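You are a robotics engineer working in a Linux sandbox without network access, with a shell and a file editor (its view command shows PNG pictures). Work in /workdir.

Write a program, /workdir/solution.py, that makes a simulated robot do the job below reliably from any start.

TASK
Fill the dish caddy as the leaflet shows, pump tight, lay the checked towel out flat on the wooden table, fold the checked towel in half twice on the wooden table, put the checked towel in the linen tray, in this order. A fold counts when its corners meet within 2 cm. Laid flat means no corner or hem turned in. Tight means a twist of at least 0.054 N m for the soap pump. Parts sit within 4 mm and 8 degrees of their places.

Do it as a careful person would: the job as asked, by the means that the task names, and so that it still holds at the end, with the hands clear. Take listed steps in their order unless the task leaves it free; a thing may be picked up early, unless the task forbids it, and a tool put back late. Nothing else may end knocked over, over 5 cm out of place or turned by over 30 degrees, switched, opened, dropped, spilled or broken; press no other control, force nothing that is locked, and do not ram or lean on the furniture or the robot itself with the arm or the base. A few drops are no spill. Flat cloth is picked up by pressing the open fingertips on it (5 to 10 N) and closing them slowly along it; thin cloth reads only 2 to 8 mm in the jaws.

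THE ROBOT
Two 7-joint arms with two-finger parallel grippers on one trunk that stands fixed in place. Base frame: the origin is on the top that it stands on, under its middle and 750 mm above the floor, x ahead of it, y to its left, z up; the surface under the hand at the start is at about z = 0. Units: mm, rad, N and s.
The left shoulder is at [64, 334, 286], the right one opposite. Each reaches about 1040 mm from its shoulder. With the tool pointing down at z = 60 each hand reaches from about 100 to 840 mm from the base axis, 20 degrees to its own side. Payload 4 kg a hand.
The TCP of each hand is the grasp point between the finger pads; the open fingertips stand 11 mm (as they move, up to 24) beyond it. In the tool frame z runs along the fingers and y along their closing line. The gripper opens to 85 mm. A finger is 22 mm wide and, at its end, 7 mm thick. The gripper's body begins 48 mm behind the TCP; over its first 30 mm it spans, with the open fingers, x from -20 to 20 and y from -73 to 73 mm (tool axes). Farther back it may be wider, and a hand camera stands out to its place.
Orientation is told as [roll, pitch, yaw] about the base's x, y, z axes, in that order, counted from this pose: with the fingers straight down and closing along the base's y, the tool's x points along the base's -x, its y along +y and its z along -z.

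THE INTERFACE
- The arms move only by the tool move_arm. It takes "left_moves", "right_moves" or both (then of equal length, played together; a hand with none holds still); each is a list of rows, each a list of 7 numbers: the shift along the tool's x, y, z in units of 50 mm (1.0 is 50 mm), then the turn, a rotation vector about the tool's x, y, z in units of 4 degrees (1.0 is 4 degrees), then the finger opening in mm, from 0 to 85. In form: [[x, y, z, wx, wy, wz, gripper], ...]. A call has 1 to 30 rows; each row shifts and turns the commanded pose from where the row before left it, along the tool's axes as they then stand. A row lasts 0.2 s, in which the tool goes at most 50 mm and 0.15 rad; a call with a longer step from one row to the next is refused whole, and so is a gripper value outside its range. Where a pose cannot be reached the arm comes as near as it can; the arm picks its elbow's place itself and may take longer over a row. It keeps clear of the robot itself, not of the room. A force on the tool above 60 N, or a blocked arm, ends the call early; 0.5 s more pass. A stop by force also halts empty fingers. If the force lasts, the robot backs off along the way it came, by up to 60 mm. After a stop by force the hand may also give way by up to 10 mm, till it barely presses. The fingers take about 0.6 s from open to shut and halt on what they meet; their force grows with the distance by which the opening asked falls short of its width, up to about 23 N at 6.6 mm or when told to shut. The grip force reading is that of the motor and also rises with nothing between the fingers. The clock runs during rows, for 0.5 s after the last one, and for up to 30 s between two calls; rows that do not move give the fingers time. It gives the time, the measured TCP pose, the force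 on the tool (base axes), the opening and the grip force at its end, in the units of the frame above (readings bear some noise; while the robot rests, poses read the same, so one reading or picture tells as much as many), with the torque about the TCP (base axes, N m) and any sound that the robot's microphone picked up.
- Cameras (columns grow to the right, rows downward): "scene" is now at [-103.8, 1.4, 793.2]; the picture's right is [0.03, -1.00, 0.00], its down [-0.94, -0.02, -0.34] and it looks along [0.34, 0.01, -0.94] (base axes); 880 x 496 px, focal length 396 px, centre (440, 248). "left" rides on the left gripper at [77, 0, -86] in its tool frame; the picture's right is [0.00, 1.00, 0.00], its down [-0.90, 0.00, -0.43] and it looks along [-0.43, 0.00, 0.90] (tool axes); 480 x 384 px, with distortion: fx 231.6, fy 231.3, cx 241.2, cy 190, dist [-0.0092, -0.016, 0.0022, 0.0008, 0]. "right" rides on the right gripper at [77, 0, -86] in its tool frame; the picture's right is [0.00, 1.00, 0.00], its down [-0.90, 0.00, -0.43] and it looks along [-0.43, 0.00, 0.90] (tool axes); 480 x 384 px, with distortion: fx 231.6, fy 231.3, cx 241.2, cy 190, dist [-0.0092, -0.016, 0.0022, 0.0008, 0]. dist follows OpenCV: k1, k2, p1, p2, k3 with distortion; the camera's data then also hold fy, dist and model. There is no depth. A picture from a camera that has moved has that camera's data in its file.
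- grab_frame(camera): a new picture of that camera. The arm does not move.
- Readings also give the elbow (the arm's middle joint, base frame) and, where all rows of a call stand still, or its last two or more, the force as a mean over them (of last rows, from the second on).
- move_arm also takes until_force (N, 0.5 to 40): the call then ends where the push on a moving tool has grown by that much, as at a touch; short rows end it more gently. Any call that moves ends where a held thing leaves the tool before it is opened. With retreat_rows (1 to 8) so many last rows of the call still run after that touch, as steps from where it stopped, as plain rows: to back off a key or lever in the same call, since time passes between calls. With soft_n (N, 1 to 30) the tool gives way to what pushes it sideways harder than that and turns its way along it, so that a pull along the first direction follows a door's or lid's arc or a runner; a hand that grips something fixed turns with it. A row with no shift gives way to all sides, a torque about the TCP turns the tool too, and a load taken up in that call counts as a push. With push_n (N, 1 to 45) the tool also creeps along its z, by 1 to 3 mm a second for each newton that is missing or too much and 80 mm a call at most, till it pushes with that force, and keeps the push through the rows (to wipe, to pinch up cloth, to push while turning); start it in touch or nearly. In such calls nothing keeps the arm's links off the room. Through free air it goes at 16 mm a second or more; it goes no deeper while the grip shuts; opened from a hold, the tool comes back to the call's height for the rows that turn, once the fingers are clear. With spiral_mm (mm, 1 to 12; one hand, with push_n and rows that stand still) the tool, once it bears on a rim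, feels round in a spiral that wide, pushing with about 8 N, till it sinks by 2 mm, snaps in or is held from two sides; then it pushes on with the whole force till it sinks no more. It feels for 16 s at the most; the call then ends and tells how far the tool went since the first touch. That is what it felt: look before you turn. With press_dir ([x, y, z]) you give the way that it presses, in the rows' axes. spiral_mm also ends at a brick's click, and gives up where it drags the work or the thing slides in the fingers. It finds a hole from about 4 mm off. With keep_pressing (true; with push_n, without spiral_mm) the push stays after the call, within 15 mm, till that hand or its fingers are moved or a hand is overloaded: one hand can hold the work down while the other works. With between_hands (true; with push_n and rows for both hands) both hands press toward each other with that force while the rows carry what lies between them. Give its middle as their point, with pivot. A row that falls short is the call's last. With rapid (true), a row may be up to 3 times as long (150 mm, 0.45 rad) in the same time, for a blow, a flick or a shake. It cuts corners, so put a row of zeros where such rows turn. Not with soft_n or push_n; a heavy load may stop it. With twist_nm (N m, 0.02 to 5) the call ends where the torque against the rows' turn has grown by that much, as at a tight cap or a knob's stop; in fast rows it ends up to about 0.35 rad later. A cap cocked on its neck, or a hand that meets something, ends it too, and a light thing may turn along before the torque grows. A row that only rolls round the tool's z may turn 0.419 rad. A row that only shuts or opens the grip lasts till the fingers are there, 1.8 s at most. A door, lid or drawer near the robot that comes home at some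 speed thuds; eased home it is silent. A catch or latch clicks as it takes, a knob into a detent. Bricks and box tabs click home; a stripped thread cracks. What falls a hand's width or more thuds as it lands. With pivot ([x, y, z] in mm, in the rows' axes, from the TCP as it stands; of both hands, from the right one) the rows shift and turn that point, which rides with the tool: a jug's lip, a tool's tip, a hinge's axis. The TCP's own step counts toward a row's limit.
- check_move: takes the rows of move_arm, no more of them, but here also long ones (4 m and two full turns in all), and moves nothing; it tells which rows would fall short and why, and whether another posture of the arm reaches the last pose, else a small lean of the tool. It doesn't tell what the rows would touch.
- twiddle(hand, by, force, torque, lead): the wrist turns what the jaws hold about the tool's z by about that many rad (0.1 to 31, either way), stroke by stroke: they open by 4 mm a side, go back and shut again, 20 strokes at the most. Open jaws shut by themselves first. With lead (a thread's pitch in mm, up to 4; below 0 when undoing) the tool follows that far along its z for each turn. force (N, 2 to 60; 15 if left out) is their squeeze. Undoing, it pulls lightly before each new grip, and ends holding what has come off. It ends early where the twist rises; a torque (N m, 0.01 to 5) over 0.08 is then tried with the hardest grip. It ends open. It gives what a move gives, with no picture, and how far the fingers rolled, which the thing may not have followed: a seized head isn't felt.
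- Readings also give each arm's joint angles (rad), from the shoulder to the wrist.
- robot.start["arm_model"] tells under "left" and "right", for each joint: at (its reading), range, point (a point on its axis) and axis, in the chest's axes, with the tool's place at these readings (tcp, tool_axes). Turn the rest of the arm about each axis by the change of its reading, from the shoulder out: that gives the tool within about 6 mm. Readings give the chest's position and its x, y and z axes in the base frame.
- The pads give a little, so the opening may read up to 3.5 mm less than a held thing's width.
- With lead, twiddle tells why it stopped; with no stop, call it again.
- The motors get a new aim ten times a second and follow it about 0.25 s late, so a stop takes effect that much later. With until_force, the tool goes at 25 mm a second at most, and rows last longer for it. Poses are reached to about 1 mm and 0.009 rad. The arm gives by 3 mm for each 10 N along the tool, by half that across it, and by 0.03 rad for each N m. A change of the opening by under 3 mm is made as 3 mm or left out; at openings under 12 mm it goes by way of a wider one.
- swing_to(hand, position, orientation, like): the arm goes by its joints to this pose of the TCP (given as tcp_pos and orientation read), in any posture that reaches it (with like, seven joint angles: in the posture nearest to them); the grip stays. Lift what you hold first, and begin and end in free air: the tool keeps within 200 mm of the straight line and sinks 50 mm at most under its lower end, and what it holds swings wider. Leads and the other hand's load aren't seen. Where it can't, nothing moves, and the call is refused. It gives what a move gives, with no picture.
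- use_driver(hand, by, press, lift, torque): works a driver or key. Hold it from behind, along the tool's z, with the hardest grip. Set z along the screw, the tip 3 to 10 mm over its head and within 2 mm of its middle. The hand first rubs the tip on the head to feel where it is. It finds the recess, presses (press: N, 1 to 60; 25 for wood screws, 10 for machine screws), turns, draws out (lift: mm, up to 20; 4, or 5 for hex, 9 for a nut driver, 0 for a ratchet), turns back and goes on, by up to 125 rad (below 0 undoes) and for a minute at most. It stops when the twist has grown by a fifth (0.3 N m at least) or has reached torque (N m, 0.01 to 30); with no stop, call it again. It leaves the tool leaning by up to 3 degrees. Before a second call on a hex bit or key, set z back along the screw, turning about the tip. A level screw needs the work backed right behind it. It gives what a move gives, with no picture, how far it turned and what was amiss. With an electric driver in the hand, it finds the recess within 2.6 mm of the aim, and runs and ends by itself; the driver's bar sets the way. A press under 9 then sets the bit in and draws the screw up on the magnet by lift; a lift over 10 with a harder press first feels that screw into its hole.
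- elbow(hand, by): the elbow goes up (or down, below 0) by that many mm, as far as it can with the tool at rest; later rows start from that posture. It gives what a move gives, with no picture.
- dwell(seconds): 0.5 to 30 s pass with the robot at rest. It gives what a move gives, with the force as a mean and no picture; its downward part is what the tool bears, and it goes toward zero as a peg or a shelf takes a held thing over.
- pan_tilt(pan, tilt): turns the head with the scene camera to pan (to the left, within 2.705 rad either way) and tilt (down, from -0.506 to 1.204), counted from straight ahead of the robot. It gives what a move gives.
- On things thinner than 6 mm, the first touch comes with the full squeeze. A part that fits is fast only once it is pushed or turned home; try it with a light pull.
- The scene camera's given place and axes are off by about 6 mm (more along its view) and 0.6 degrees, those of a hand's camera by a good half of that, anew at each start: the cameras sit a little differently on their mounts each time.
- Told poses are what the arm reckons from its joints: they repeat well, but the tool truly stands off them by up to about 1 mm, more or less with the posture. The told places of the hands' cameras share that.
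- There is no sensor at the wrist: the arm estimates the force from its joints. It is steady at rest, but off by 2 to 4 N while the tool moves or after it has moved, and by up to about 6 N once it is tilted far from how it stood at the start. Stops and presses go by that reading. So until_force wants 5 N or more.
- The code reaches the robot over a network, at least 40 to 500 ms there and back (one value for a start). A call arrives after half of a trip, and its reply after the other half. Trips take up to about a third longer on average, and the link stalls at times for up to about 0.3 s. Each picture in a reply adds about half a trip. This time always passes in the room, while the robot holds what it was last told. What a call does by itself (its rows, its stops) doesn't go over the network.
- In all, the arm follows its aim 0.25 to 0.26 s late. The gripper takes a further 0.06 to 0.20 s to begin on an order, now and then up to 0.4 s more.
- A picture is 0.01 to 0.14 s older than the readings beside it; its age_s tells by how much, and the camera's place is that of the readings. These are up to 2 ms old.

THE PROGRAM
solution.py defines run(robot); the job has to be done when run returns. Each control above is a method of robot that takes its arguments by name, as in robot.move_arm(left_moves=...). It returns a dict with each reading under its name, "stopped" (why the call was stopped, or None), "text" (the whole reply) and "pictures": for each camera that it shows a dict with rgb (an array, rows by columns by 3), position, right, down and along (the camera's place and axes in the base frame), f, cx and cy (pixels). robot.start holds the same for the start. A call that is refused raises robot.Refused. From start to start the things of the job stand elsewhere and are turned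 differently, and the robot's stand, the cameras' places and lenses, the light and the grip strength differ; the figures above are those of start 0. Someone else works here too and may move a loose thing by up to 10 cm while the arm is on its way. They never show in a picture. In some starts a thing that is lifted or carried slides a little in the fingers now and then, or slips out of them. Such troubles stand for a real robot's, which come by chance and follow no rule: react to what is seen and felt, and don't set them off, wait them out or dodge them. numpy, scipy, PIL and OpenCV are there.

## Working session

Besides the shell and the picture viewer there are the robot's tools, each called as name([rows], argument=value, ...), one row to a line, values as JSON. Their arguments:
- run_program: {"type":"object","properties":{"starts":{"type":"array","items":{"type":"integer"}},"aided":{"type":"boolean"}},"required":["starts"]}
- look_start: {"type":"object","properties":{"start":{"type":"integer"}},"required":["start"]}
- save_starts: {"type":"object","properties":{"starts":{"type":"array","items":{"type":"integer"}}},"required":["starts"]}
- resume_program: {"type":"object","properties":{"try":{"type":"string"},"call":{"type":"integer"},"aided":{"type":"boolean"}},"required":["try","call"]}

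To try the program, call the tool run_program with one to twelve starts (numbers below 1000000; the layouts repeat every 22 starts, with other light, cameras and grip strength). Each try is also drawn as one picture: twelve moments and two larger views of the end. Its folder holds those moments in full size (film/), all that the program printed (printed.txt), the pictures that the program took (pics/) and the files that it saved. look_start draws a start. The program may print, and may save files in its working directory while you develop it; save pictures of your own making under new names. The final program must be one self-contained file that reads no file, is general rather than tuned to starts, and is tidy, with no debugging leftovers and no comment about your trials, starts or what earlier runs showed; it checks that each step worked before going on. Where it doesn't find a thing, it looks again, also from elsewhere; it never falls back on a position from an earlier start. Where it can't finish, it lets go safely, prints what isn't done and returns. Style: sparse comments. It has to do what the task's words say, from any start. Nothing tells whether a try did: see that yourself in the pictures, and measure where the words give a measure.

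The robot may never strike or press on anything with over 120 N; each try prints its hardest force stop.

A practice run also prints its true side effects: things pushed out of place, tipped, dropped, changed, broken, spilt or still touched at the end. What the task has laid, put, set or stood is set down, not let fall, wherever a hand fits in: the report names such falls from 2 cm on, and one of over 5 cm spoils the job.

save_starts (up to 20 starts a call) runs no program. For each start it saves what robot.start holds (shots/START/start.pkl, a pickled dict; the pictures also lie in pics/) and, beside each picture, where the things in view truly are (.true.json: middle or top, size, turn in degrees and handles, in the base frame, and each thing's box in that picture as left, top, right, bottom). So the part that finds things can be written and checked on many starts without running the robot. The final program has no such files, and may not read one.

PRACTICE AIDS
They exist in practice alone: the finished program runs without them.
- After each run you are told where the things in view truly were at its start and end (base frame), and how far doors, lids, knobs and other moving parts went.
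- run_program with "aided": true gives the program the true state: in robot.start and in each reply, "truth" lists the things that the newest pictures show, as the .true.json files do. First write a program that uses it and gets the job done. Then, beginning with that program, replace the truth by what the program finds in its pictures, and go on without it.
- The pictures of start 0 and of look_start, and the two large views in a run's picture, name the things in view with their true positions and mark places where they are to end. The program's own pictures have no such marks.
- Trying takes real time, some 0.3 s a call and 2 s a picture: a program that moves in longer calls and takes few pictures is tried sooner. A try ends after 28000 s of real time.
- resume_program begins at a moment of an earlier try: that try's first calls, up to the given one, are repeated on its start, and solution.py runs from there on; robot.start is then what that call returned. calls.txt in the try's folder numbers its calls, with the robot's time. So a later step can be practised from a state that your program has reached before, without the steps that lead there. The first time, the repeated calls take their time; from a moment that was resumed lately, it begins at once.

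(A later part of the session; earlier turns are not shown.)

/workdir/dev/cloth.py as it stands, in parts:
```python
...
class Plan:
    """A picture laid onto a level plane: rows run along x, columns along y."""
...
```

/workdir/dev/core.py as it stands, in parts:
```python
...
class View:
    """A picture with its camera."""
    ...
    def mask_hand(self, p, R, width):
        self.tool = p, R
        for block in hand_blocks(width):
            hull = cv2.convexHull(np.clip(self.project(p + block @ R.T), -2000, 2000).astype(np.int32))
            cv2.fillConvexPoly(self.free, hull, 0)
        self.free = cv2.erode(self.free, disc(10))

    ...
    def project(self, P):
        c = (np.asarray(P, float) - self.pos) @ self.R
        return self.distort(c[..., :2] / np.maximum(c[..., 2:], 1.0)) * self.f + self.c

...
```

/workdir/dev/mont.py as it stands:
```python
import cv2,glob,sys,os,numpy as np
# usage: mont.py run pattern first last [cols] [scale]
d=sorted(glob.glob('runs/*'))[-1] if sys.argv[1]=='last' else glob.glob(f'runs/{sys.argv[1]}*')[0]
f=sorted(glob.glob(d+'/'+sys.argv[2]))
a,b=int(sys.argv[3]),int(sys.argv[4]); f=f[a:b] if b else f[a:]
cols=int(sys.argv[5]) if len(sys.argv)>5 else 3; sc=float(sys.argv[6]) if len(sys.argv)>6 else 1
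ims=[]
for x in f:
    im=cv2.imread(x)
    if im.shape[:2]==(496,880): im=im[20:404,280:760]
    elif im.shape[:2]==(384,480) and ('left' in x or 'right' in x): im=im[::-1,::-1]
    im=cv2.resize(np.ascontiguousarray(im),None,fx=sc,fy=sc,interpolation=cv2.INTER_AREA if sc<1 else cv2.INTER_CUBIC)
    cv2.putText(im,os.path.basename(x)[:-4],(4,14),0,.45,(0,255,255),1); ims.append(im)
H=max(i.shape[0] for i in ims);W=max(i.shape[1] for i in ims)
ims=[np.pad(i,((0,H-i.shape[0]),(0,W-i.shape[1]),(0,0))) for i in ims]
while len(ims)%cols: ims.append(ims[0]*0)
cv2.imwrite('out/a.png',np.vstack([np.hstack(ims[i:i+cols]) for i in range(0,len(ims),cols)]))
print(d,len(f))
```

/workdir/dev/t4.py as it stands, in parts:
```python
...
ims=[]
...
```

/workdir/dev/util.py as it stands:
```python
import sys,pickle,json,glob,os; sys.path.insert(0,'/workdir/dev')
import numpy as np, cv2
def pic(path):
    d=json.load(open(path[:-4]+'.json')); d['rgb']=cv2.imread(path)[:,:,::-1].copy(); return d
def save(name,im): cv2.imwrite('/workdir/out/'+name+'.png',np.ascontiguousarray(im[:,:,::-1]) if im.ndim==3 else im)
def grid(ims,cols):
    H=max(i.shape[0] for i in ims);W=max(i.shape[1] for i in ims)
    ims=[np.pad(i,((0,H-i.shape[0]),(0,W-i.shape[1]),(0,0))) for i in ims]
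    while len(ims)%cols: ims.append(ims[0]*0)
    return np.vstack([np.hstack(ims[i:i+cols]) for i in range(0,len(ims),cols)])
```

run_program(starts=[56,57,58,59,60,61,62,63,64,65], aided=true)

```text
start 56: the program ran to its end; ended at 46 s after 27 calls; force stops 0; side effects: none; picture: runs/015_start56/film.png
truly, at the start (base frame, mm): drip cup middle [506.0, -645.0, 23.0], turned 42.0 degrees; palm brush middle [385.0, -629.0, 41.0], turned 60.0 degrees; dish sponge middle [513.0, -440.0, 33.0], turned -174.0 degrees; soap flask middle [390.0, -560.0, 57.0], turned 90.0 degrees; soap pump middle [445.0, -507.0, 20.0], turned 173.0 degrees; checked towel middle [353.0, -195.0, 17.0], its own corners [[434.0, -273.0, 1.0], [441.0, -175.0, 4.0], [202.0, -182.0, 2.0], [306.0, -155.0, 26.0]], 23% lying open; wooden table top [165.0, -230.0, 0.0], turned -90.0 degrees; towel tray top [353.0, 107.0, 4.0], turned 108.0 degrees; caddy board middle [365.0, -560.0, 35.0], turned 90.0 degrees; dish caddy middle [260.0, -560.0, 22.0], turned 90.0 degrees; linen tray middle [353.0, 107.0, 14.0], turned 108.0 degrees
truly, at the end (base frame, mm): drip cup middle [506.0, -645.0, 23.0], turned 42.0 degrees; palm brush middle [385.0, -629.0, 41.0], turned 60.0 degrees; dish sponge middle [513.0, -440.0, 33.0], turned -174.0 degrees; soap flask middle [390.0, -560.0, 57.0], turned 90.0 degrees; soap pump middle [445.0, -507.0, 20.0], turned 173.0 degrees; checked towel middle [353.0, -195.0, 17.0], its own corners [[434.0, -273.0, 1.0], [441.0, -175.0, 4.0], [202.0, -182.0, 2.0], [306.0, -155.0, 26.0]], 23% lying open; wooden table top [165.0, -230.0, 0.0], turned -90.0 degrees; towel tray top [353.0, 107.0, 4.0], turned 108.0 degrees; dish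 caddy middle [260.0, -560.0, 22.0], turned 90.0 degrees; caddy board middle [365.0, -560.0, 35.0], turned 90.0 degrees; linen tray middle [353.0, 107.0, 14.0], turned 108.0 degrees; caddy leaflet middle [-18.0, -649.0, 133.0], turned 95.0 degrees

start 57: the program ran to its end; ended at 39 s after 26 calls; force stops 0; side effects: none; picture: runs/015_start57/film.png
truly, at the start (base frame, mm): drip cup middle [375.0, -665.0, 23.0], turned 4.0 degrees; palm brush middle [421.0, -393.0, 22.0], turned 177.0 degrees; dish sponge middle [503.0, -409.0, 14.0], turned -91.0 degrees; soap flask middle [470.0, -669.0, 57.0], turned -13.0 degrees; soap pump middle [323.0, -529.0, 20.0], turned 167.0 degrees; checked towel middle [254.0, -257.0, 19.0], its own corners [[301.0, -340.0, 1.0], [350.0, -249.0, 20.0], [135.0, -198.0, 8.0], [119.0, -196.0, 17.0]], 23% lying open; wooden table top [165.0, -230.0, 0.0], turned -90.0 degrees; towel tray top [335.0, 101.0, 4.0], turned 94.0 degrees; caddy board middle [365.0, -560.0, 35.0], turned 90.0 degrees; dish caddy middle [260.0, -560.0, 22.0], turned 90.0 degrees; linen tray middle [335.0, 101.0, 14.0], turned 94.0 degrees; caddy leaflet middle [63.0, -680.0, 133.0], turned 83.0 degrees
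truly, at the end (base frame, mm): drip cup middle [375.0, -665.0, 23.0], turned 4.0 degrees; palm brush middle [421.0, -393.0, 22.0], turned 177.0 degrees; dish sponge middle [503.0, -409.0, 14.0], turned -91.0 degrees; soap flask middle [470.0, -669.0, 57.0], turned -13.0 degrees; soap pump middle [323.0, -529.0, 20.0], turned 167.0 degrees; checked towel middle [254.0, -257.0, 19.0], its own corners [[301.0, -340.0, 1.0], [350.0, -249.0, 20.0], [135.0, -198.0, 8.0], [119.0, -196.0, 17.0]], 23% lying open; wooden table top [165.0, -230.0, 0.0], turned -90.0 degrees; towel tray top [335.0, 101.0, 4.0], turned 94.0 degrees; dish caddy middle [260.0, -560.0, 22.0], turned 90.0 degrees; caddy board middle [365.0, -560.0, 35.0], turned 90.0 degrees; caddy leaflet middle [63.0, -680.0, 133.0], turned 83.0 degrees; linen tray middle [335.0, 101.0, 14.0], turned 94.0 degrees

start 58: the program ran to its end; ended at 37 s after 26 calls; force stops 0; side effects: none; picture: runs/015_start58/film.png
truly, at the start (base frame, mm): drip cup middle [467.0, -589.0, 23.0], turned 174.0 degrees; palm brush middle [413.0, -436.0, 38.0], turned 32.0 degrees; dish sponge middle [405.0, -669.0, 34.0], turned -151.0 degrees; soap flask middle [349.0, -572.0, 57.0], turned 132.0 degrees; soap pump middle [352.0, -455.0, 20.0], turned -49.0 degrees; checked towel middle [340.0, -213.0, 19.0], its own corners [[382.0, -312.0, 1.0], [411.0, -209.0, 1.0], [206.0, -163.0, 1.0], [330.0, -127.0, 19.0]], 22% lying open; wooden table top [165.0, -230.0, 0.0], turned -90.0 degrees; towel tray top [321.0, 143.0, 4.0], turned 74.0 degrees; caddy board middle [365.0, -560.0, 35.0], turned 90.0 degrees; dish caddy middle [260.0, -560.0, 22.0], turned 90.0 degrees; linen tray middle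 [321.0, 143.0, 14.0], turned 74.0 degrees
truly, at the end (base frame, mm): drip cup middle [467.0, -589.0, 23.0], turned 174.0 degrees; palm brush middle [413.0, -436.0, 38.0], turned 32.0 degrees; dish sponge middle [405.0, -669.0, 34.0], turned -151.0 degrees; soap flask middle [349.0, -572.0, 57.0], turned 132.0 degrees; soap pump middle [352.0, -455.0, 20.0], turned -49.0 degrees; checked towel middle [340.0, -213.0, 19.0], its own corners [[382.0, -312.0, 1.0], [411.0, -209.0, 1.0], [206.0, -163.0, 1.0], [330.0, -127.0, 19.0]], 22% lying open; wooden table top [165.0, -230.0, 0.0], turned -90.0 degrees; towel tray top [321.0, 143.0, 4.0], turned 74.0 degrees; dish caddy middle [260.0, -560.0, 22.0], turned 90.0 degrees; caddy board middle [365.0, -560.0, 35.0], turned 90.0 degrees; linen tray middle [321.0, 143.0, 14.0], turned 74.0 degrees; caddy leaflet middle [-16.0, -621.0, 133.0], turned 78.0 degrees

start 59: the program ran to its end; ended at 38 s after 28 calls; force stops 0; side effects: none; picture: runs/015_start59/film.png
truly, at the start (base frame, mm): drip cup middle [518.0, -596.0, 23.0], turned 108.0 degrees; palm brush middle [436.0, -539.0, 41.0], turned 14.0 degrees; dish sponge middle [391.0, -649.0, 34.0], turned 178.0 degrees; soap flask middle [365.0, -551.0, 57.0], turned -175.0 degrees; soap pump middle [335.0, -460.0, 18.0], turned 132.0 degrees; checked towel middle [337.0, -186.0, 17.0], its own corners [[368.0, -277.0, 1.0], [423.0, -202.0, 9.0], [205.0, -114.0, 3.0], [258.0, -71.0, 39.0]], 24% lying open; wooden table top [165.0, -230.0, 0.0], turned -90.0 degrees; towel tray top [342.0, 159.0, 4.0], turned 89.0 degrees; caddy board middle [365.0, -560.0, 35.0], turned 90.0 degrees; dish caddy middle [260.0, -560.0, 22.0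], turned 90.0 degrees; linen tray middle [342.0, 159.0, 14.0], turned 89.0 degrees
truly, at the end (base frame, mm): drip cup middle [518.0, -596.0, 23.0], turned 108.0 degrees; palm brush middle [436.0, -539.0, 41.0], turned 14.0 degrees; dish sponge middle [391.0, -649.0, 34.0], turned 178.0 degrees; soap flask middle [365.0, -551.0, 57.0], turned -175.0 degrees; soap pump middle [335.0, -460.0, 18.0], turned 132.0 degrees; checked towel middle [337.0, -186.0, 17.0], its own corners [[368.0, -277.0, 1.0], [423.0, -202.0, 9.0], [205.0, -114.0, 3.0], [258.0, -71.0, 39.0]], 24% lying open; wooden table top [165.0, -230.0, 0.0], turned -90.0 degrees; towel tray top [342.0, 159.0, 4.0], turned 89.0 degrees; dish caddy middle [260.0, -560.0, 22.0], turned 90.0 degrees; caddy board middle [365.0, -560.0, 35.0], turned 90.0 degrees; linen tray middle [342.0, 159.0, 14.0], turned 89.0 degrees; caddy leaflet middle [-10.0, -621.0, 133.0], turned 98.0 degrees

start 60: the program ran to its end; ended at 42 s after 26 calls; force stops 0; side effects: none; picture: runs/015_start60/film.png
truly, at the start (base frame, mm): drip cup middle [503.0, -606.0, 23.0], turned 60.0 degrees; palm brush middle [471.0, -383.0, 38.0], turned -46.0 degrees; dish sponge middle [417.0, -603.0, 34.0], turned -100.0 degrees; soap flask middle [403.0, -481.0, 57.0], turned -179.0 degrees; soap pump middle [528.0, -484.0, 14.0], turned 46.0 degrees; checked towel middle [364.0, -156.0, 18.0], its own corners [[448.0, -215.0, 1.0], [462.0, -116.0, 11.0], [223.0, -130.0, 1.0], [283.0, -206.0, 7.0]], 26% lying open; wooden table top [165.0, -180.0, 0.0], turned -90.0 degrees; towel tray top [298.0, 118.0, 4.0], turned 89.0 degrees; caddy board middle [365.0, -510.0, 35.0], turned 90.0 degrees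; dish caddy middle [260.0, -510.0, 22.0], turned 90.0 degrees; linen tray middle [298.0, 118.0, 14.0], turned 89.0 degrees
truly, at the end (base frame, mm): drip cup middle [503.0, -606.0, 23.0], turned 60.0 degrees; palm brush middle [471.0, -383.0, 38.0], turned -46.0 degrees; dish sponge middle [417.0, -603.0, 34.0], turned -100.0 degrees; soap flask middle [403.0, -481.0, 57.0], turned -179.0 degrees; soap pump middle [528.0, -484.0, 14.0], turned 46.0 degrees; checked towel middle [364.0, -156.0, 18.0], its own corners [[448.0, -215.0, 1.0], [462.0, -116.0, 11.0], [223.0, -130.0, 1.0], [283.0, -206.0, 7.0]], 26% lying open; wooden table top [165.0, -180.0, 0.0], turned -90.0 degrees; towel tray top [298.0, 118.0, 4.0], turned 89.0 degrees; dish caddy middle [260.0, -510.0, 22.0], turned 90.0 degrees; caddy board middle [365.0, -510.0, 35.0], turned 90.0 degrees; caddy leaflet middle [52.0, -609.0, 133.0], turned 89.0 degrees; linen tray middle [298.0, 118.0, 14.0], turned 89.0 degrees

start 61: the program ran to its end; ended at 36 s after 27 calls; force stops 0; side effects: none; picture: runs/015_start61/film.png
truly, at the start (base frame, mm): drip cup middle [537.0, -567.0, 21.0], turned 40.0 degrees; palm brush middle [500.0, -459.0, 41.0], turned -36.0 degrees; dish sponge middle [378.0, -647.0, 34.0], turned -77.0 degrees; soap flask middle [450.0, -558.0, 57.0], turned -56.0 degrees; soap pump middle [419.0, -492.0, 20.0], turned 100.0 degrees; checked towel middle [277.0, -191.0, 19.0], its own corners [[309.0, -286.0, 1.0], [372.0, -231.0, 14.0], [154.0, -107.0, 1.0], [177.0, -204.0, 6.0]], 22% lying open; wooden table top [165.0, -230.0, 0.0], turned -90.0 degrees; towel tray top [315.0, 63.0, 4.0], turned 91.0 degrees; linen tray middle [315.0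, 63.0, 14.0], turned 91.0 degrees; caddy board middle [365.0, -560.0, 35.0], turned 90.0 degrees; dish caddy middle [260.0, -560.0, 22.0], turned 90.0 degrees
truly, at the end (base frame, mm): drip cup middle [537.0, -567.0, 21.0], turned 40.0 degrees; palm brush middle [500.0, -459.0, 41.0], turned -36.0 degrees; dish sponge middle [378.0, -647.0, 34.0], turned -77.0 degrees; soap flask middle [450.0, -558.0, 57.0], turned -56.0 degrees; soap pump middle [419.0, -492.0, 20.0], turned 100.0 degrees; checked towel middle [277.0, -191.0, 19.0], its own corners [[309.0, -286.0, 1.0], [372.0, -231.0, 14.0], [154.0, -107.0, 1.0], [177.0, -204.0, 6.0]], 22% lying open; wooden table top [165.0, -230.0, 0.0], turned -90.0 degrees; towel tray top [315.0, 63.0, 4.0], turned 91.0 degrees; dish caddy middle [260.0, -560.0, 22.0], turned 90.0 degrees; caddy board middle [365.0, -560.0, 35.0], turned 90.0 degrees; caddy leaflet middle [70.0, -679.0, 133.0], turned 92.0 degrees; linen tray middle [315.0, 63.0, 14.0], turned 91.0 degrees

start 62: the program ran to its end; ended at 41 s after 26 calls; force stops 0; side effects: none; picture: runs/015_start62/film.png
truly, at the start (base frame, mm): drip cup middle [480.0, -620.0, 23.0], turned 90.0 degrees; palm brush middle [475.0, -433.0, 37.0], turned -145.0 degrees; dish sponge middle [377.0, -540.0, 34.0], turned -40.0 degrees; soap flask middle [473.0, -539.0, 57.0], turned -139.0 degrees; soap pump middle [348.0, -431.0, 20.0], turned 34.0 degrees; checked towel middle [284.0, -217.0, 18.0], its own corners [[310.0, -309.0, 1.0], [369.0, -235.0, 1.0], [173.0, -147.0, 1.0], [156.0, -154.0, 6.0]], 24% lying open; wooden table top [165.0, -230.0, 0.0], turned -90.0 degrees; towel tray top [339.0, 113.0, 4.0], turned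 88.0 degrees; dish caddy middle [260.0, -560.0, 22.0], turned 90.0 degrees; caddy board middle [365.0, -560.0, 35.0], turned 90.0 degrees; linen tray middle [339.0, 113.0, 14.0], turned 88.0 degrees; caddy leaflet middle [13.0, -670.0, 133.0], turned 90.0 degrees
truly, at the end (base frame, mm): drip cup middle [480.0, -620.0, 23.0], turned 90.0 degrees; palm brush middle [475.0, -433.0, 37.0], turned -145.0 degrees; dish sponge middle [377.0, -540.0, 34.0], turned -40.0 degrees; soap flask middle [473.0, -539.0, 57.0], turned -139.0 degrees; soap pump middle [348.0, -431.0, 20.0], turned 34.0 degrees; checked towel middle [284.0, -217.0, 18.0], its own corners [[310.0, -309.0, 1.0], [369.0, -235.0, 1.0], [173.0, -147.0, 1.0], [156.0, -154.0, 6.0]], 24% lying open; wooden table top [165.0, -230.0, 0.0], turned -90.0 degrees; towel tray top [339.0, 113.0, 4.0], turned 88.0 degrees; dish caddy middle [260.0, -560.0, 22.0], turned 90.0 degrees; caddy board middle [365.0, -560.0, 35.0], turned 90.0 degrees; caddy leaflet middle [13.0, -670.0, 133.0], turned 90.0 degrees; linen tray middle [339.0, 113.0, 14.0], turned 88.0 degrees

start 63: the program ran to its end; ended at 39 s after 27 calls; force stops 0; side effects: none; picture: runs/015_start63/film.png
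truly, at the start (base frame, mm): drip cup middle [522.0, -608.0, 23.0], turned -4.0 degrees; palm brush middle [443.0, -554.0, 41.0], turned -73.0 degrees; dish sponge middle [421.0, -676.0, 33.0], turned 145.0 degrees; soap flask middle [435.0, -387.0, 23.0], turned 18.0 degrees; soap pump middle [360.0, -456.0, 12.0], turned 174.0 degrees; checked towel middle [243.0, -218.0, 19.0], its own corners [[282.0, -324.0, 1.0], [339.0, -228.0, 6.0], [109.0, -164.0, 1.0], [119.0, -182.0, 2.0]], 24% lying open; wooden table top [165.0, -230.0, 0.0], turned -90.0 degrees; towel tray top [370.0, 95.0, 4.0], turned 81.0 degrees; caddy board middle [365.0, -560.0, 35.0], turned 90.0 degrees; dish caddy middle [260.0, -560.0, 22.0], turned 90.0 degrees; linen tray middle [370.0, 95.0, 14.0], turned 81.0 degrees
truly, at the end (base frame, mm): drip cup middle [522.0, -608.0, 23.0], turned -4.0 degrees; palm brush middle [443.0, -554.0, 41.0], turned -73.0 degrees; dish sponge middle [421.0, -676.0, 33.0], turned 145.0 degrees; soap flask middle [435.0, -387.0, 23.0], turned 18.0 degrees; soap pump middle [360.0, -456.0, 12.0], turned 174.0 degrees; checked towel middle [243.0, -218.0, 19.0], its own corners [[282.0, -324.0, 1.0], [339.0, -228.0, 6.0], [109.0, -164.0, 1.0], [119.0, -182.0, 2.0]], 24% lying open; wooden table top [165.0, -230.0, 0.0], turned -90.0 degrees; towel tray top [370.0, 95.0, 4.0], turned 81.0 degrees; dish caddy middle [260.0, -560.0, 22.0], turned 90.0 degrees; caddy board middle [365.0, -560.0, 35.0], turned 90.0 degrees; caddy leaflet middle [77.0, -668.0, 133.0], turned 86.0 degrees; linen tray middle [370.0, 95.0, 14.0], turned 81.0 degrees

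start 64: the program ran to its end; ended at 37 s after 27 calls; force stops 0; side effects: none; picture: runs/015_start64/film.png
truly, at the start (base frame, mm): drip cup middle [517.0, -660.0, 23.0], turned 48.0 degrees; palm brush middle [471.0, -498.0, 41.0], turned -23.0 degrees; dish sponge middle [346.0, -664.0, 34.0], turned -122.0 degrees; soap flask middle [395.0, -538.0, 57.0], turned -35.0 degrees; soap pump middle [396.0, -450.0, 12.0], turned -131.0 degrees; checked towel middle [305.0, -192.0, 20.0], its own corners [[327.0, -290.0, 1.0], [383.0, -212.0, 2.0], [188.0, -97.0, 1.0], [189.0, -140.0, 1.0]], 23% lying open; wooden table top [165.0, -230.0, 0.0], turned -90.0 degrees; towel tray top [301.0, 169.0, 4.0], turned 84.0 degrees; caddy board middle [365.0, -560.0, 35.0], turned 90.0 degrees; dish caddy middle [260.0, -560.0, 22.0], turned 90.0 degrees; linen tray middle [301.0, 169.0, 14.0], turned 84.0 degrees
truly, at the end (base frame, mm): drip cup middle [517.0, -660.0, 23.0], turned 48.0 degrees; palm brush middle [471.0, -498.0, 41.0], turned -23.0 degrees; dish sponge middle [346.0, -664.0, 34.0], turned -122.0 degrees; soap flask middle [395.0, -538.0, 57.0], turned -35.0 degrees; soap pump middle [396.0, -450.0, 12.0], turned -131.0 degrees; checked towel middle [305.0, -192.0, 20.0], its own corners [[327.0, -290.0, 1.0], [383.0, -212.0, 2.0], [188.0, -97.0, 1.0], [189.0, -140.0, 1.0]], 23% lying open; wooden table top [165.0, -230.0, 0.0], turned -90.0 degrees; towel tray top [301.0, 169.0, 4.0], turned 84.0 degrees; dish caddy middle [260.0, -560.0, 22.0], turned 90.0 degrees; caddy board middle [365.0, -560.0, 35.0], turned 90.0 degrees; linen tray middle [301.0, 169.0, 14.0], turned 84.0 degrees; caddy leaflet middle [-22.0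, -627.0, 133.0], turned 103.0 degrees

start 65: the program ran to its end; ended at 37 s after 26 calls; force stops 0; side effects: none; picture: runs/015_start65/film.png
truly, at the start (base frame, mm): drip cup middle [497.0, -633.0, 23.0], turned 174.0 degrees; palm brush middle [517.0, -540.0, 41.0], turned -125.0 degrees; dish sponge middle [383.0, -712.0, 14.0], turned 96.0 degrees; soap flask middle [365.0, -545.0, 57.0], turned 155.0 degrees; soap pump middle [506.0, -460.0, 18.0], turned 61.0 degrees; checked towel middle [370.0, -204.0, 19.0], its own corners [[418.0, -291.0, 1.0], [470.0, -202.0, 16.0], [243.0, -159.0, 1.0], [325.0, -187.0, 23.0]], 23% lying open; wooden table top [165.0, -230.0, 0.0], turned -90.0 degrees; towel tray top [308.0, 145.0, 4.0], turned 73.0 degrees; caddy board middle [365.0, -560.0, 35.0], turned 90.0 degrees; dish caddy middle [260.0, -560.0, 22.0], turned 90.0 degrees; linen tray middle [308.0, 145.0, 14.0], turned 73.0 degrees
truly, at the end (base frame, mm): drip cup middle [497.0, -633.0, 23.0], turned 174.0 degrees; palm brush middle [517.0, -540.0, 41.0], turned -125.0 degrees; dish sponge middle [383.0, -712.0, 14.0], turned 96.0 degrees; soap flask middle [365.0, -545.0, 57.0], turned 155.0 degrees; soap pump middle [506.0, -460.0, 18.0], turned 61.0 degrees; checked towel middle [370.0, -204.0, 19.0], its own corners [[418.0, -291.0, 1.0], [470.0, -202.0, 16.0], [243.0, -159.0, 1.0], [325.0, -187.0, 23.0]], 23% lying open; wooden table top [165.0, -230.0, 0.0], turned -90.0 degrees; towel tray top [308.0, 145.0, 4.0], turned 73.0 degrees; dish caddy middle [260.0, -560.0, 22.0], turned 90.0 degrees; caddy board middle [365.0, -560.0, 35.0], turned 90.0 degrees; caddy leaflet middle [62.0, -686.0, 133.0],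 turned 88.0 degrees; linen tray middle [308.0, 145.0, 14.0], turned 73.0 degrees
```

```bash
cd /workdir; python3 dev/mont.py 014_start44 'pics/*_right.png' 1 0 4 1; cp out/a.png out/b.png;  python3 dev/mont.py 015_start63 'pics/*_right.png' 1 0 4 1
```

```text
runs/014_start44 11
runs/015_start63 11
```

View /workdir/out/b.png

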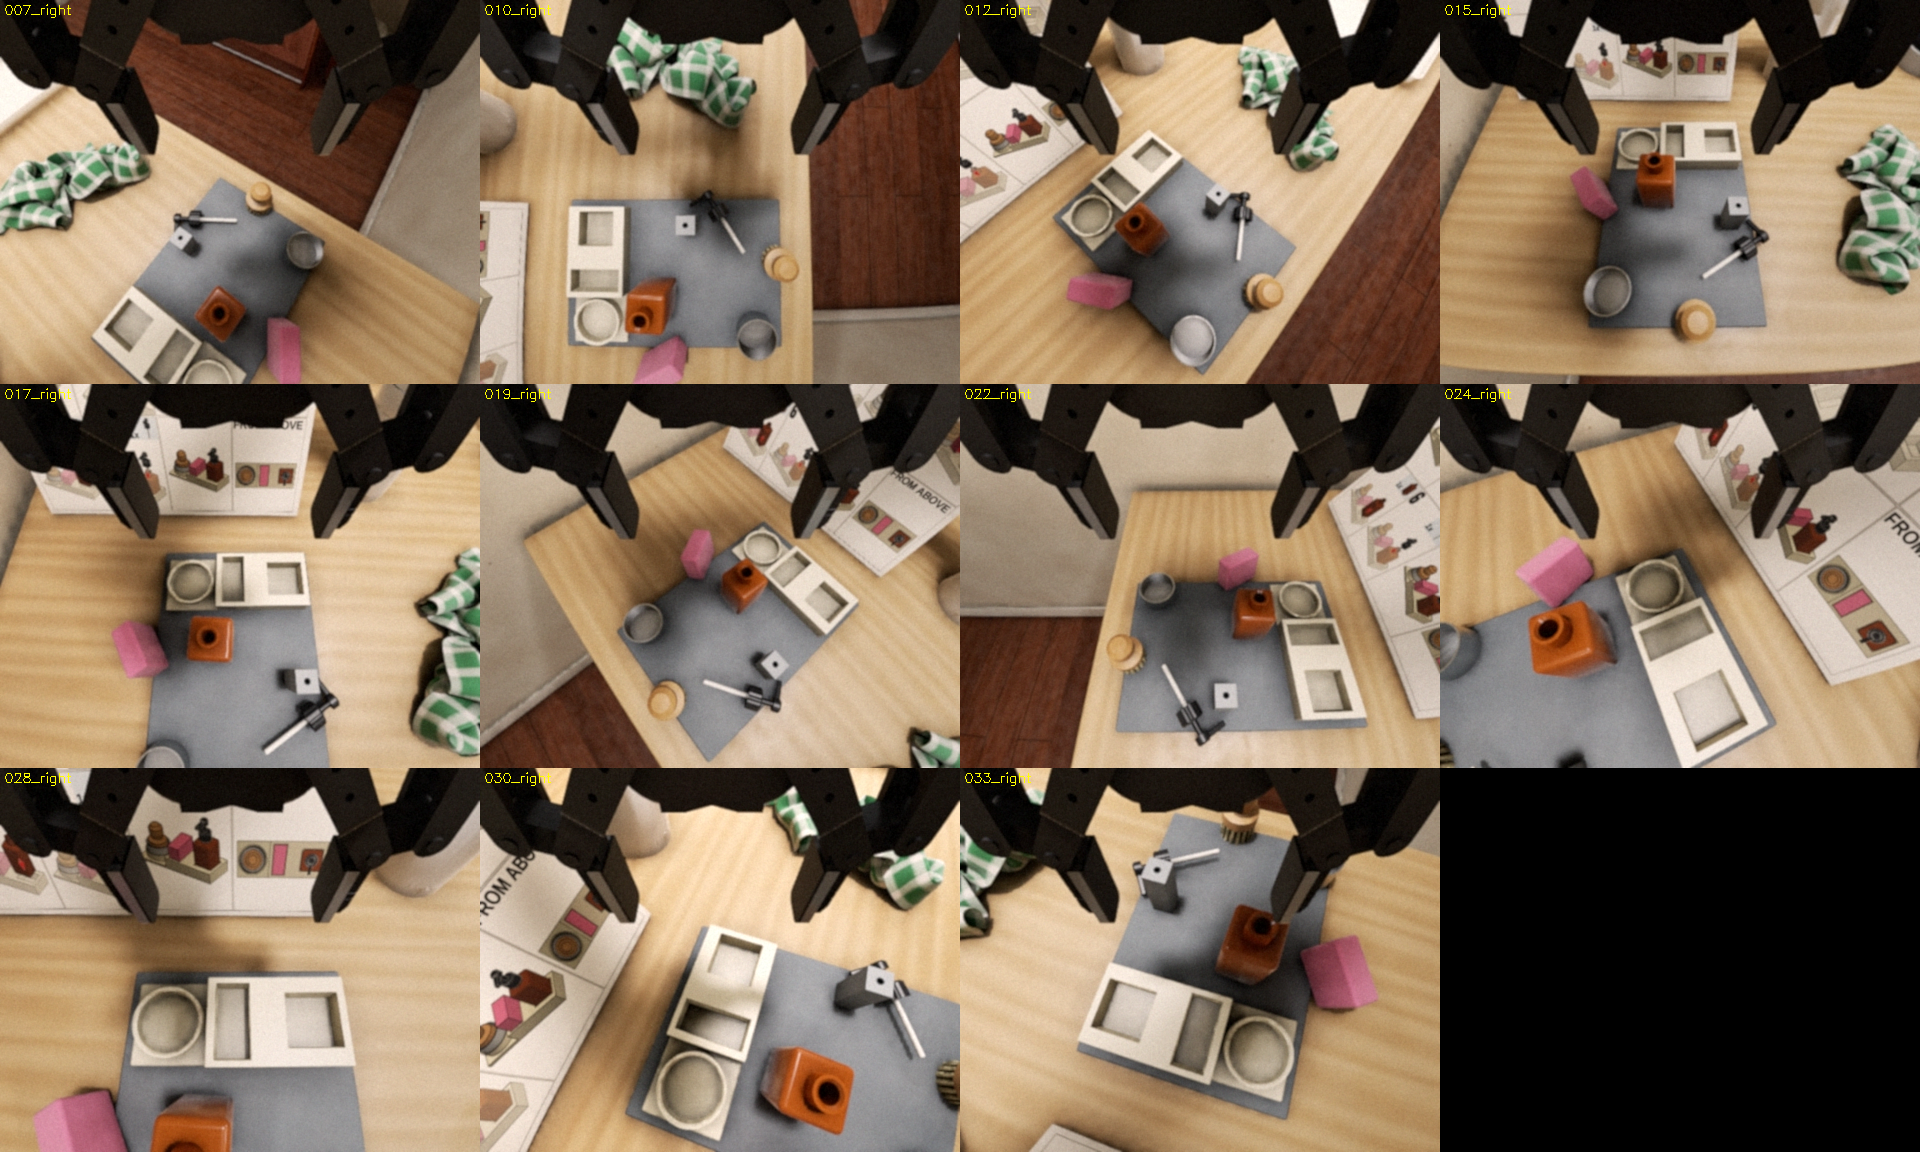

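```bash
cd /workdir; cat > dev/zoom.py <<'E'
from util import *
exec(open('dev/core.py').read())
def load(run):
    d=glob.glob(f'runs/{run}')[0]; log=json.load(open(d+'/log.json')); fs=sorted(glob.glob(d+'/pics/*.png'))[3:]
    out=[]
    for f,l in zip(fs,log):
        v=View(pic(f)); v.name=f
        if l['cam']!='scene': v.mask_hand(np.array(l['pos']),np.array(l['R']),l['w'])
        v.truth={t['name']:t for t in l['truth']}; out.append(v)
    return out
def layout(i): return load(f'01[45]_start{44+i}')
def truth(vs):
    t={}
    for v in vs: t.update(v.truth)
    return t
def crop(v,P,r,size=380):
    uv=v.project(P); k=v.f[0]*r/((P-v.pos)@v.R[:,2]); s=size/(2*k)
    M=np.array([[-s,0,size/2+s*uv[0]],[0,-s,size/2+s*uv[1]]])
    return cv2.warpAffine(v.rgb,M,(size,size),flags=cv2.INTER_CUBIC),M
if __name__=='__main__':
    name=sys.argv[1]; r=float(sys.argv[2]); ims=[]
    for a in sys.argv[3:]:
        i,ks=a.split(':'); vs=layout(int(i)); t=truth(vs)[name]; print(i,t)
        for k in ks.split(','): ims.append(crop(vs[int(k)],np.array(t['centre']),r)[0])
    save('a',grid(ims,4))
E
python3 dev/zoom.py 'soap pump' 70 0:2,4,5,6 19:2,3,5,7 7:2,3,5,7; cp out/a.png out/b.png; python3 dev/zoom.py 'palm brush' 50 0:2,4,6,7 13:2,3,5,7 14:2,3,5,7; cp out/a.png out/c.png
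```

```text
0 {'name': 'soap pump', 'centre': [433.0, -488.0, 20.0], 'size': [30.0, 47.0, 104.0], 'yaw': -148.0, 'tilt': 90, 'foot_top_z': [0.0, 41.0]}
19 {'name': 'soap pump', 'centre': [360.0, -456.0, 12.0], 'size': [30.0, 47.0, 104.0], 'yaw': 174.0, 'tilt': 90, 'foot_top_z': [-8.0, 33.0]}
7 {'name': 'soap pump', 'centre': [361.0, -460.0, 28.0], 'size': [30.0, 47.0, 104.0], 'yaw': 107.0, 'tilt': 115, 'foot_top_z': [-11.0, 66.0]}
0 {'name': 'palm brush', 'centre': [516.0, -540.0, 41.0], 'size': [44.0, 44.0, 66.0], 'yaw': -167.0, 'tilt': 0, 'foot_top_z': [8.0, 74.0]}
13 {'name': 'palm brush', 'centre': [421.0, -393.0, 22.0], 'size': [44.0, 44.0, 66.0], 'yaw': 177.0, 'tilt': 90, 'foot_top_z': [-9.0, 52.0]}
14 {'name': 'palm brush', 'centre': [413.0, -436.0, 38.0], 'size': [44.0, 44.0, 66.0], 'yaw': 32.0, 'tilt': 20, 'foot_top_z': [-3.0, 79.0]}
```

View /workdir/out/b.png

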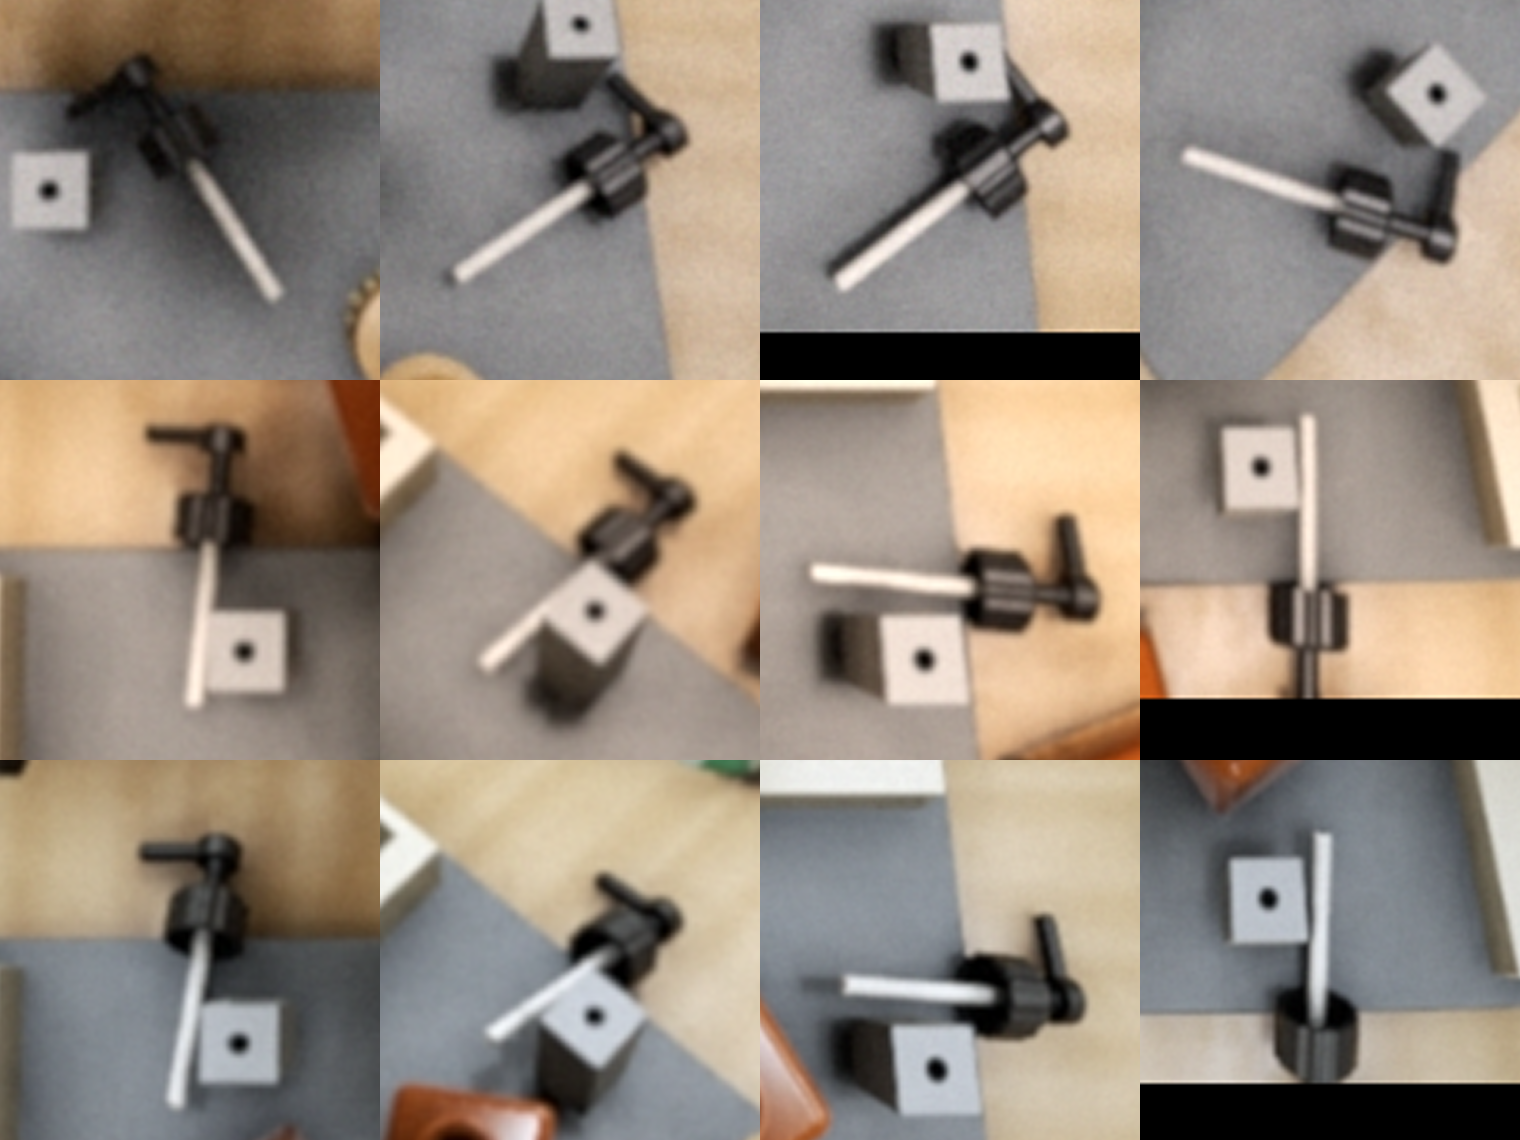

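View /workdir/out/c.png

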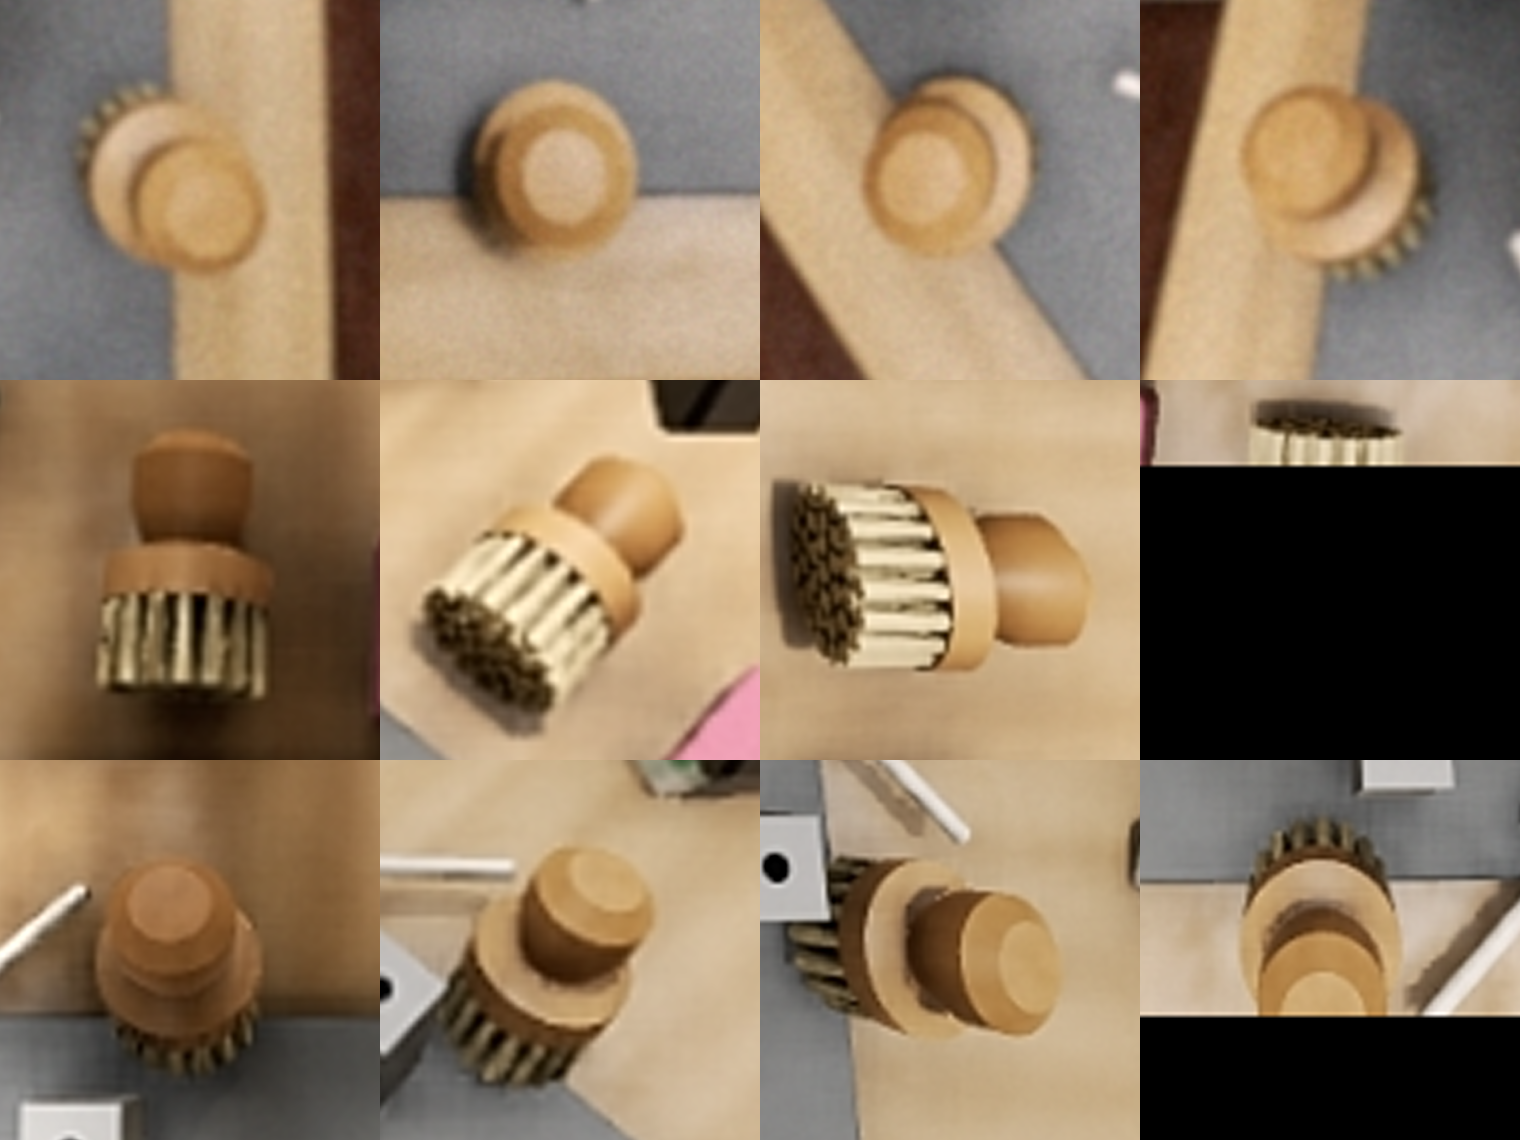

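```bash
cd /workdir; python3 dev/zoom.py 'drip cup' 50 0:2,4,6,7 17:2,3,4,7; cp out/a.png out/b.png; python3 dev/zoom.py 'soap flask' 70 19:2,3,5,4 ; cp out/a.png out/c.png;  python3 dev/zoom.py 'dish caddy' 120 3:8,9,10,11; python3 -c "
import cv2,numpy as np
cv2.imwrite('out/b.png',np.vstack([cv2.imread('out/'+x+'.png') for x in 'bca']))"
cat > dev/t6.py <<'E'
from zoom import *
exec(open('dev/cloth.py').read())
vs=layout(3); ims=[]
for k in (9,10):
  for z in (36,22,12):
    p=Plan(vs[k],(210,-670),(310,-450),0.28,z); im=p.rgb.copy()
    for x in range(210,310,10):
        for y in range(-670,-450,10): cv2.circle(im,(int((y+670)/.28),int((x-210)/.28)),1,(255,0,0) if (x==260 or y==-560) else (0,0,255),-1)
    ims.append(im)
save('c',grid([ims[i] for i in (0,3,1,4,2,5)],2))
E
python3 dev/t6.py
```

```text
0 {'name': 'drip cup', 'centre': [484.0, -642.0, 23.0], 'size': [55.0, 55.0, 30.0], 'yaw': -109.0, 'tilt': 0, 'foot_top_z': [8.0, 38.0]}
17 {'name': 'drip cup', 'centre': [537.0, -567.0, 21.0], 'size': [55.0, 55.0, 30.0], 'yaw': 40.0, 'tilt': 13, 'foot_top_z': [-3.0, 44.0]}
19 {'name': 'soap flask', 'centre': [435.0, -387.0, 23.0], 'size': [46.0, 46.0, 97.0], 'yaw': 18.0, 'tilt': 90, 'foot_top_z': [0.0, 46.0]}
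3 {'name': 'dish caddy', 'centre': [260.0, -560.0, 22.0], 'size': [198.0, 78.0, 28.0], 'yaw': 90.0, 'tilt': 0, 'foot_top_z': [8.0, 36.0]}
```

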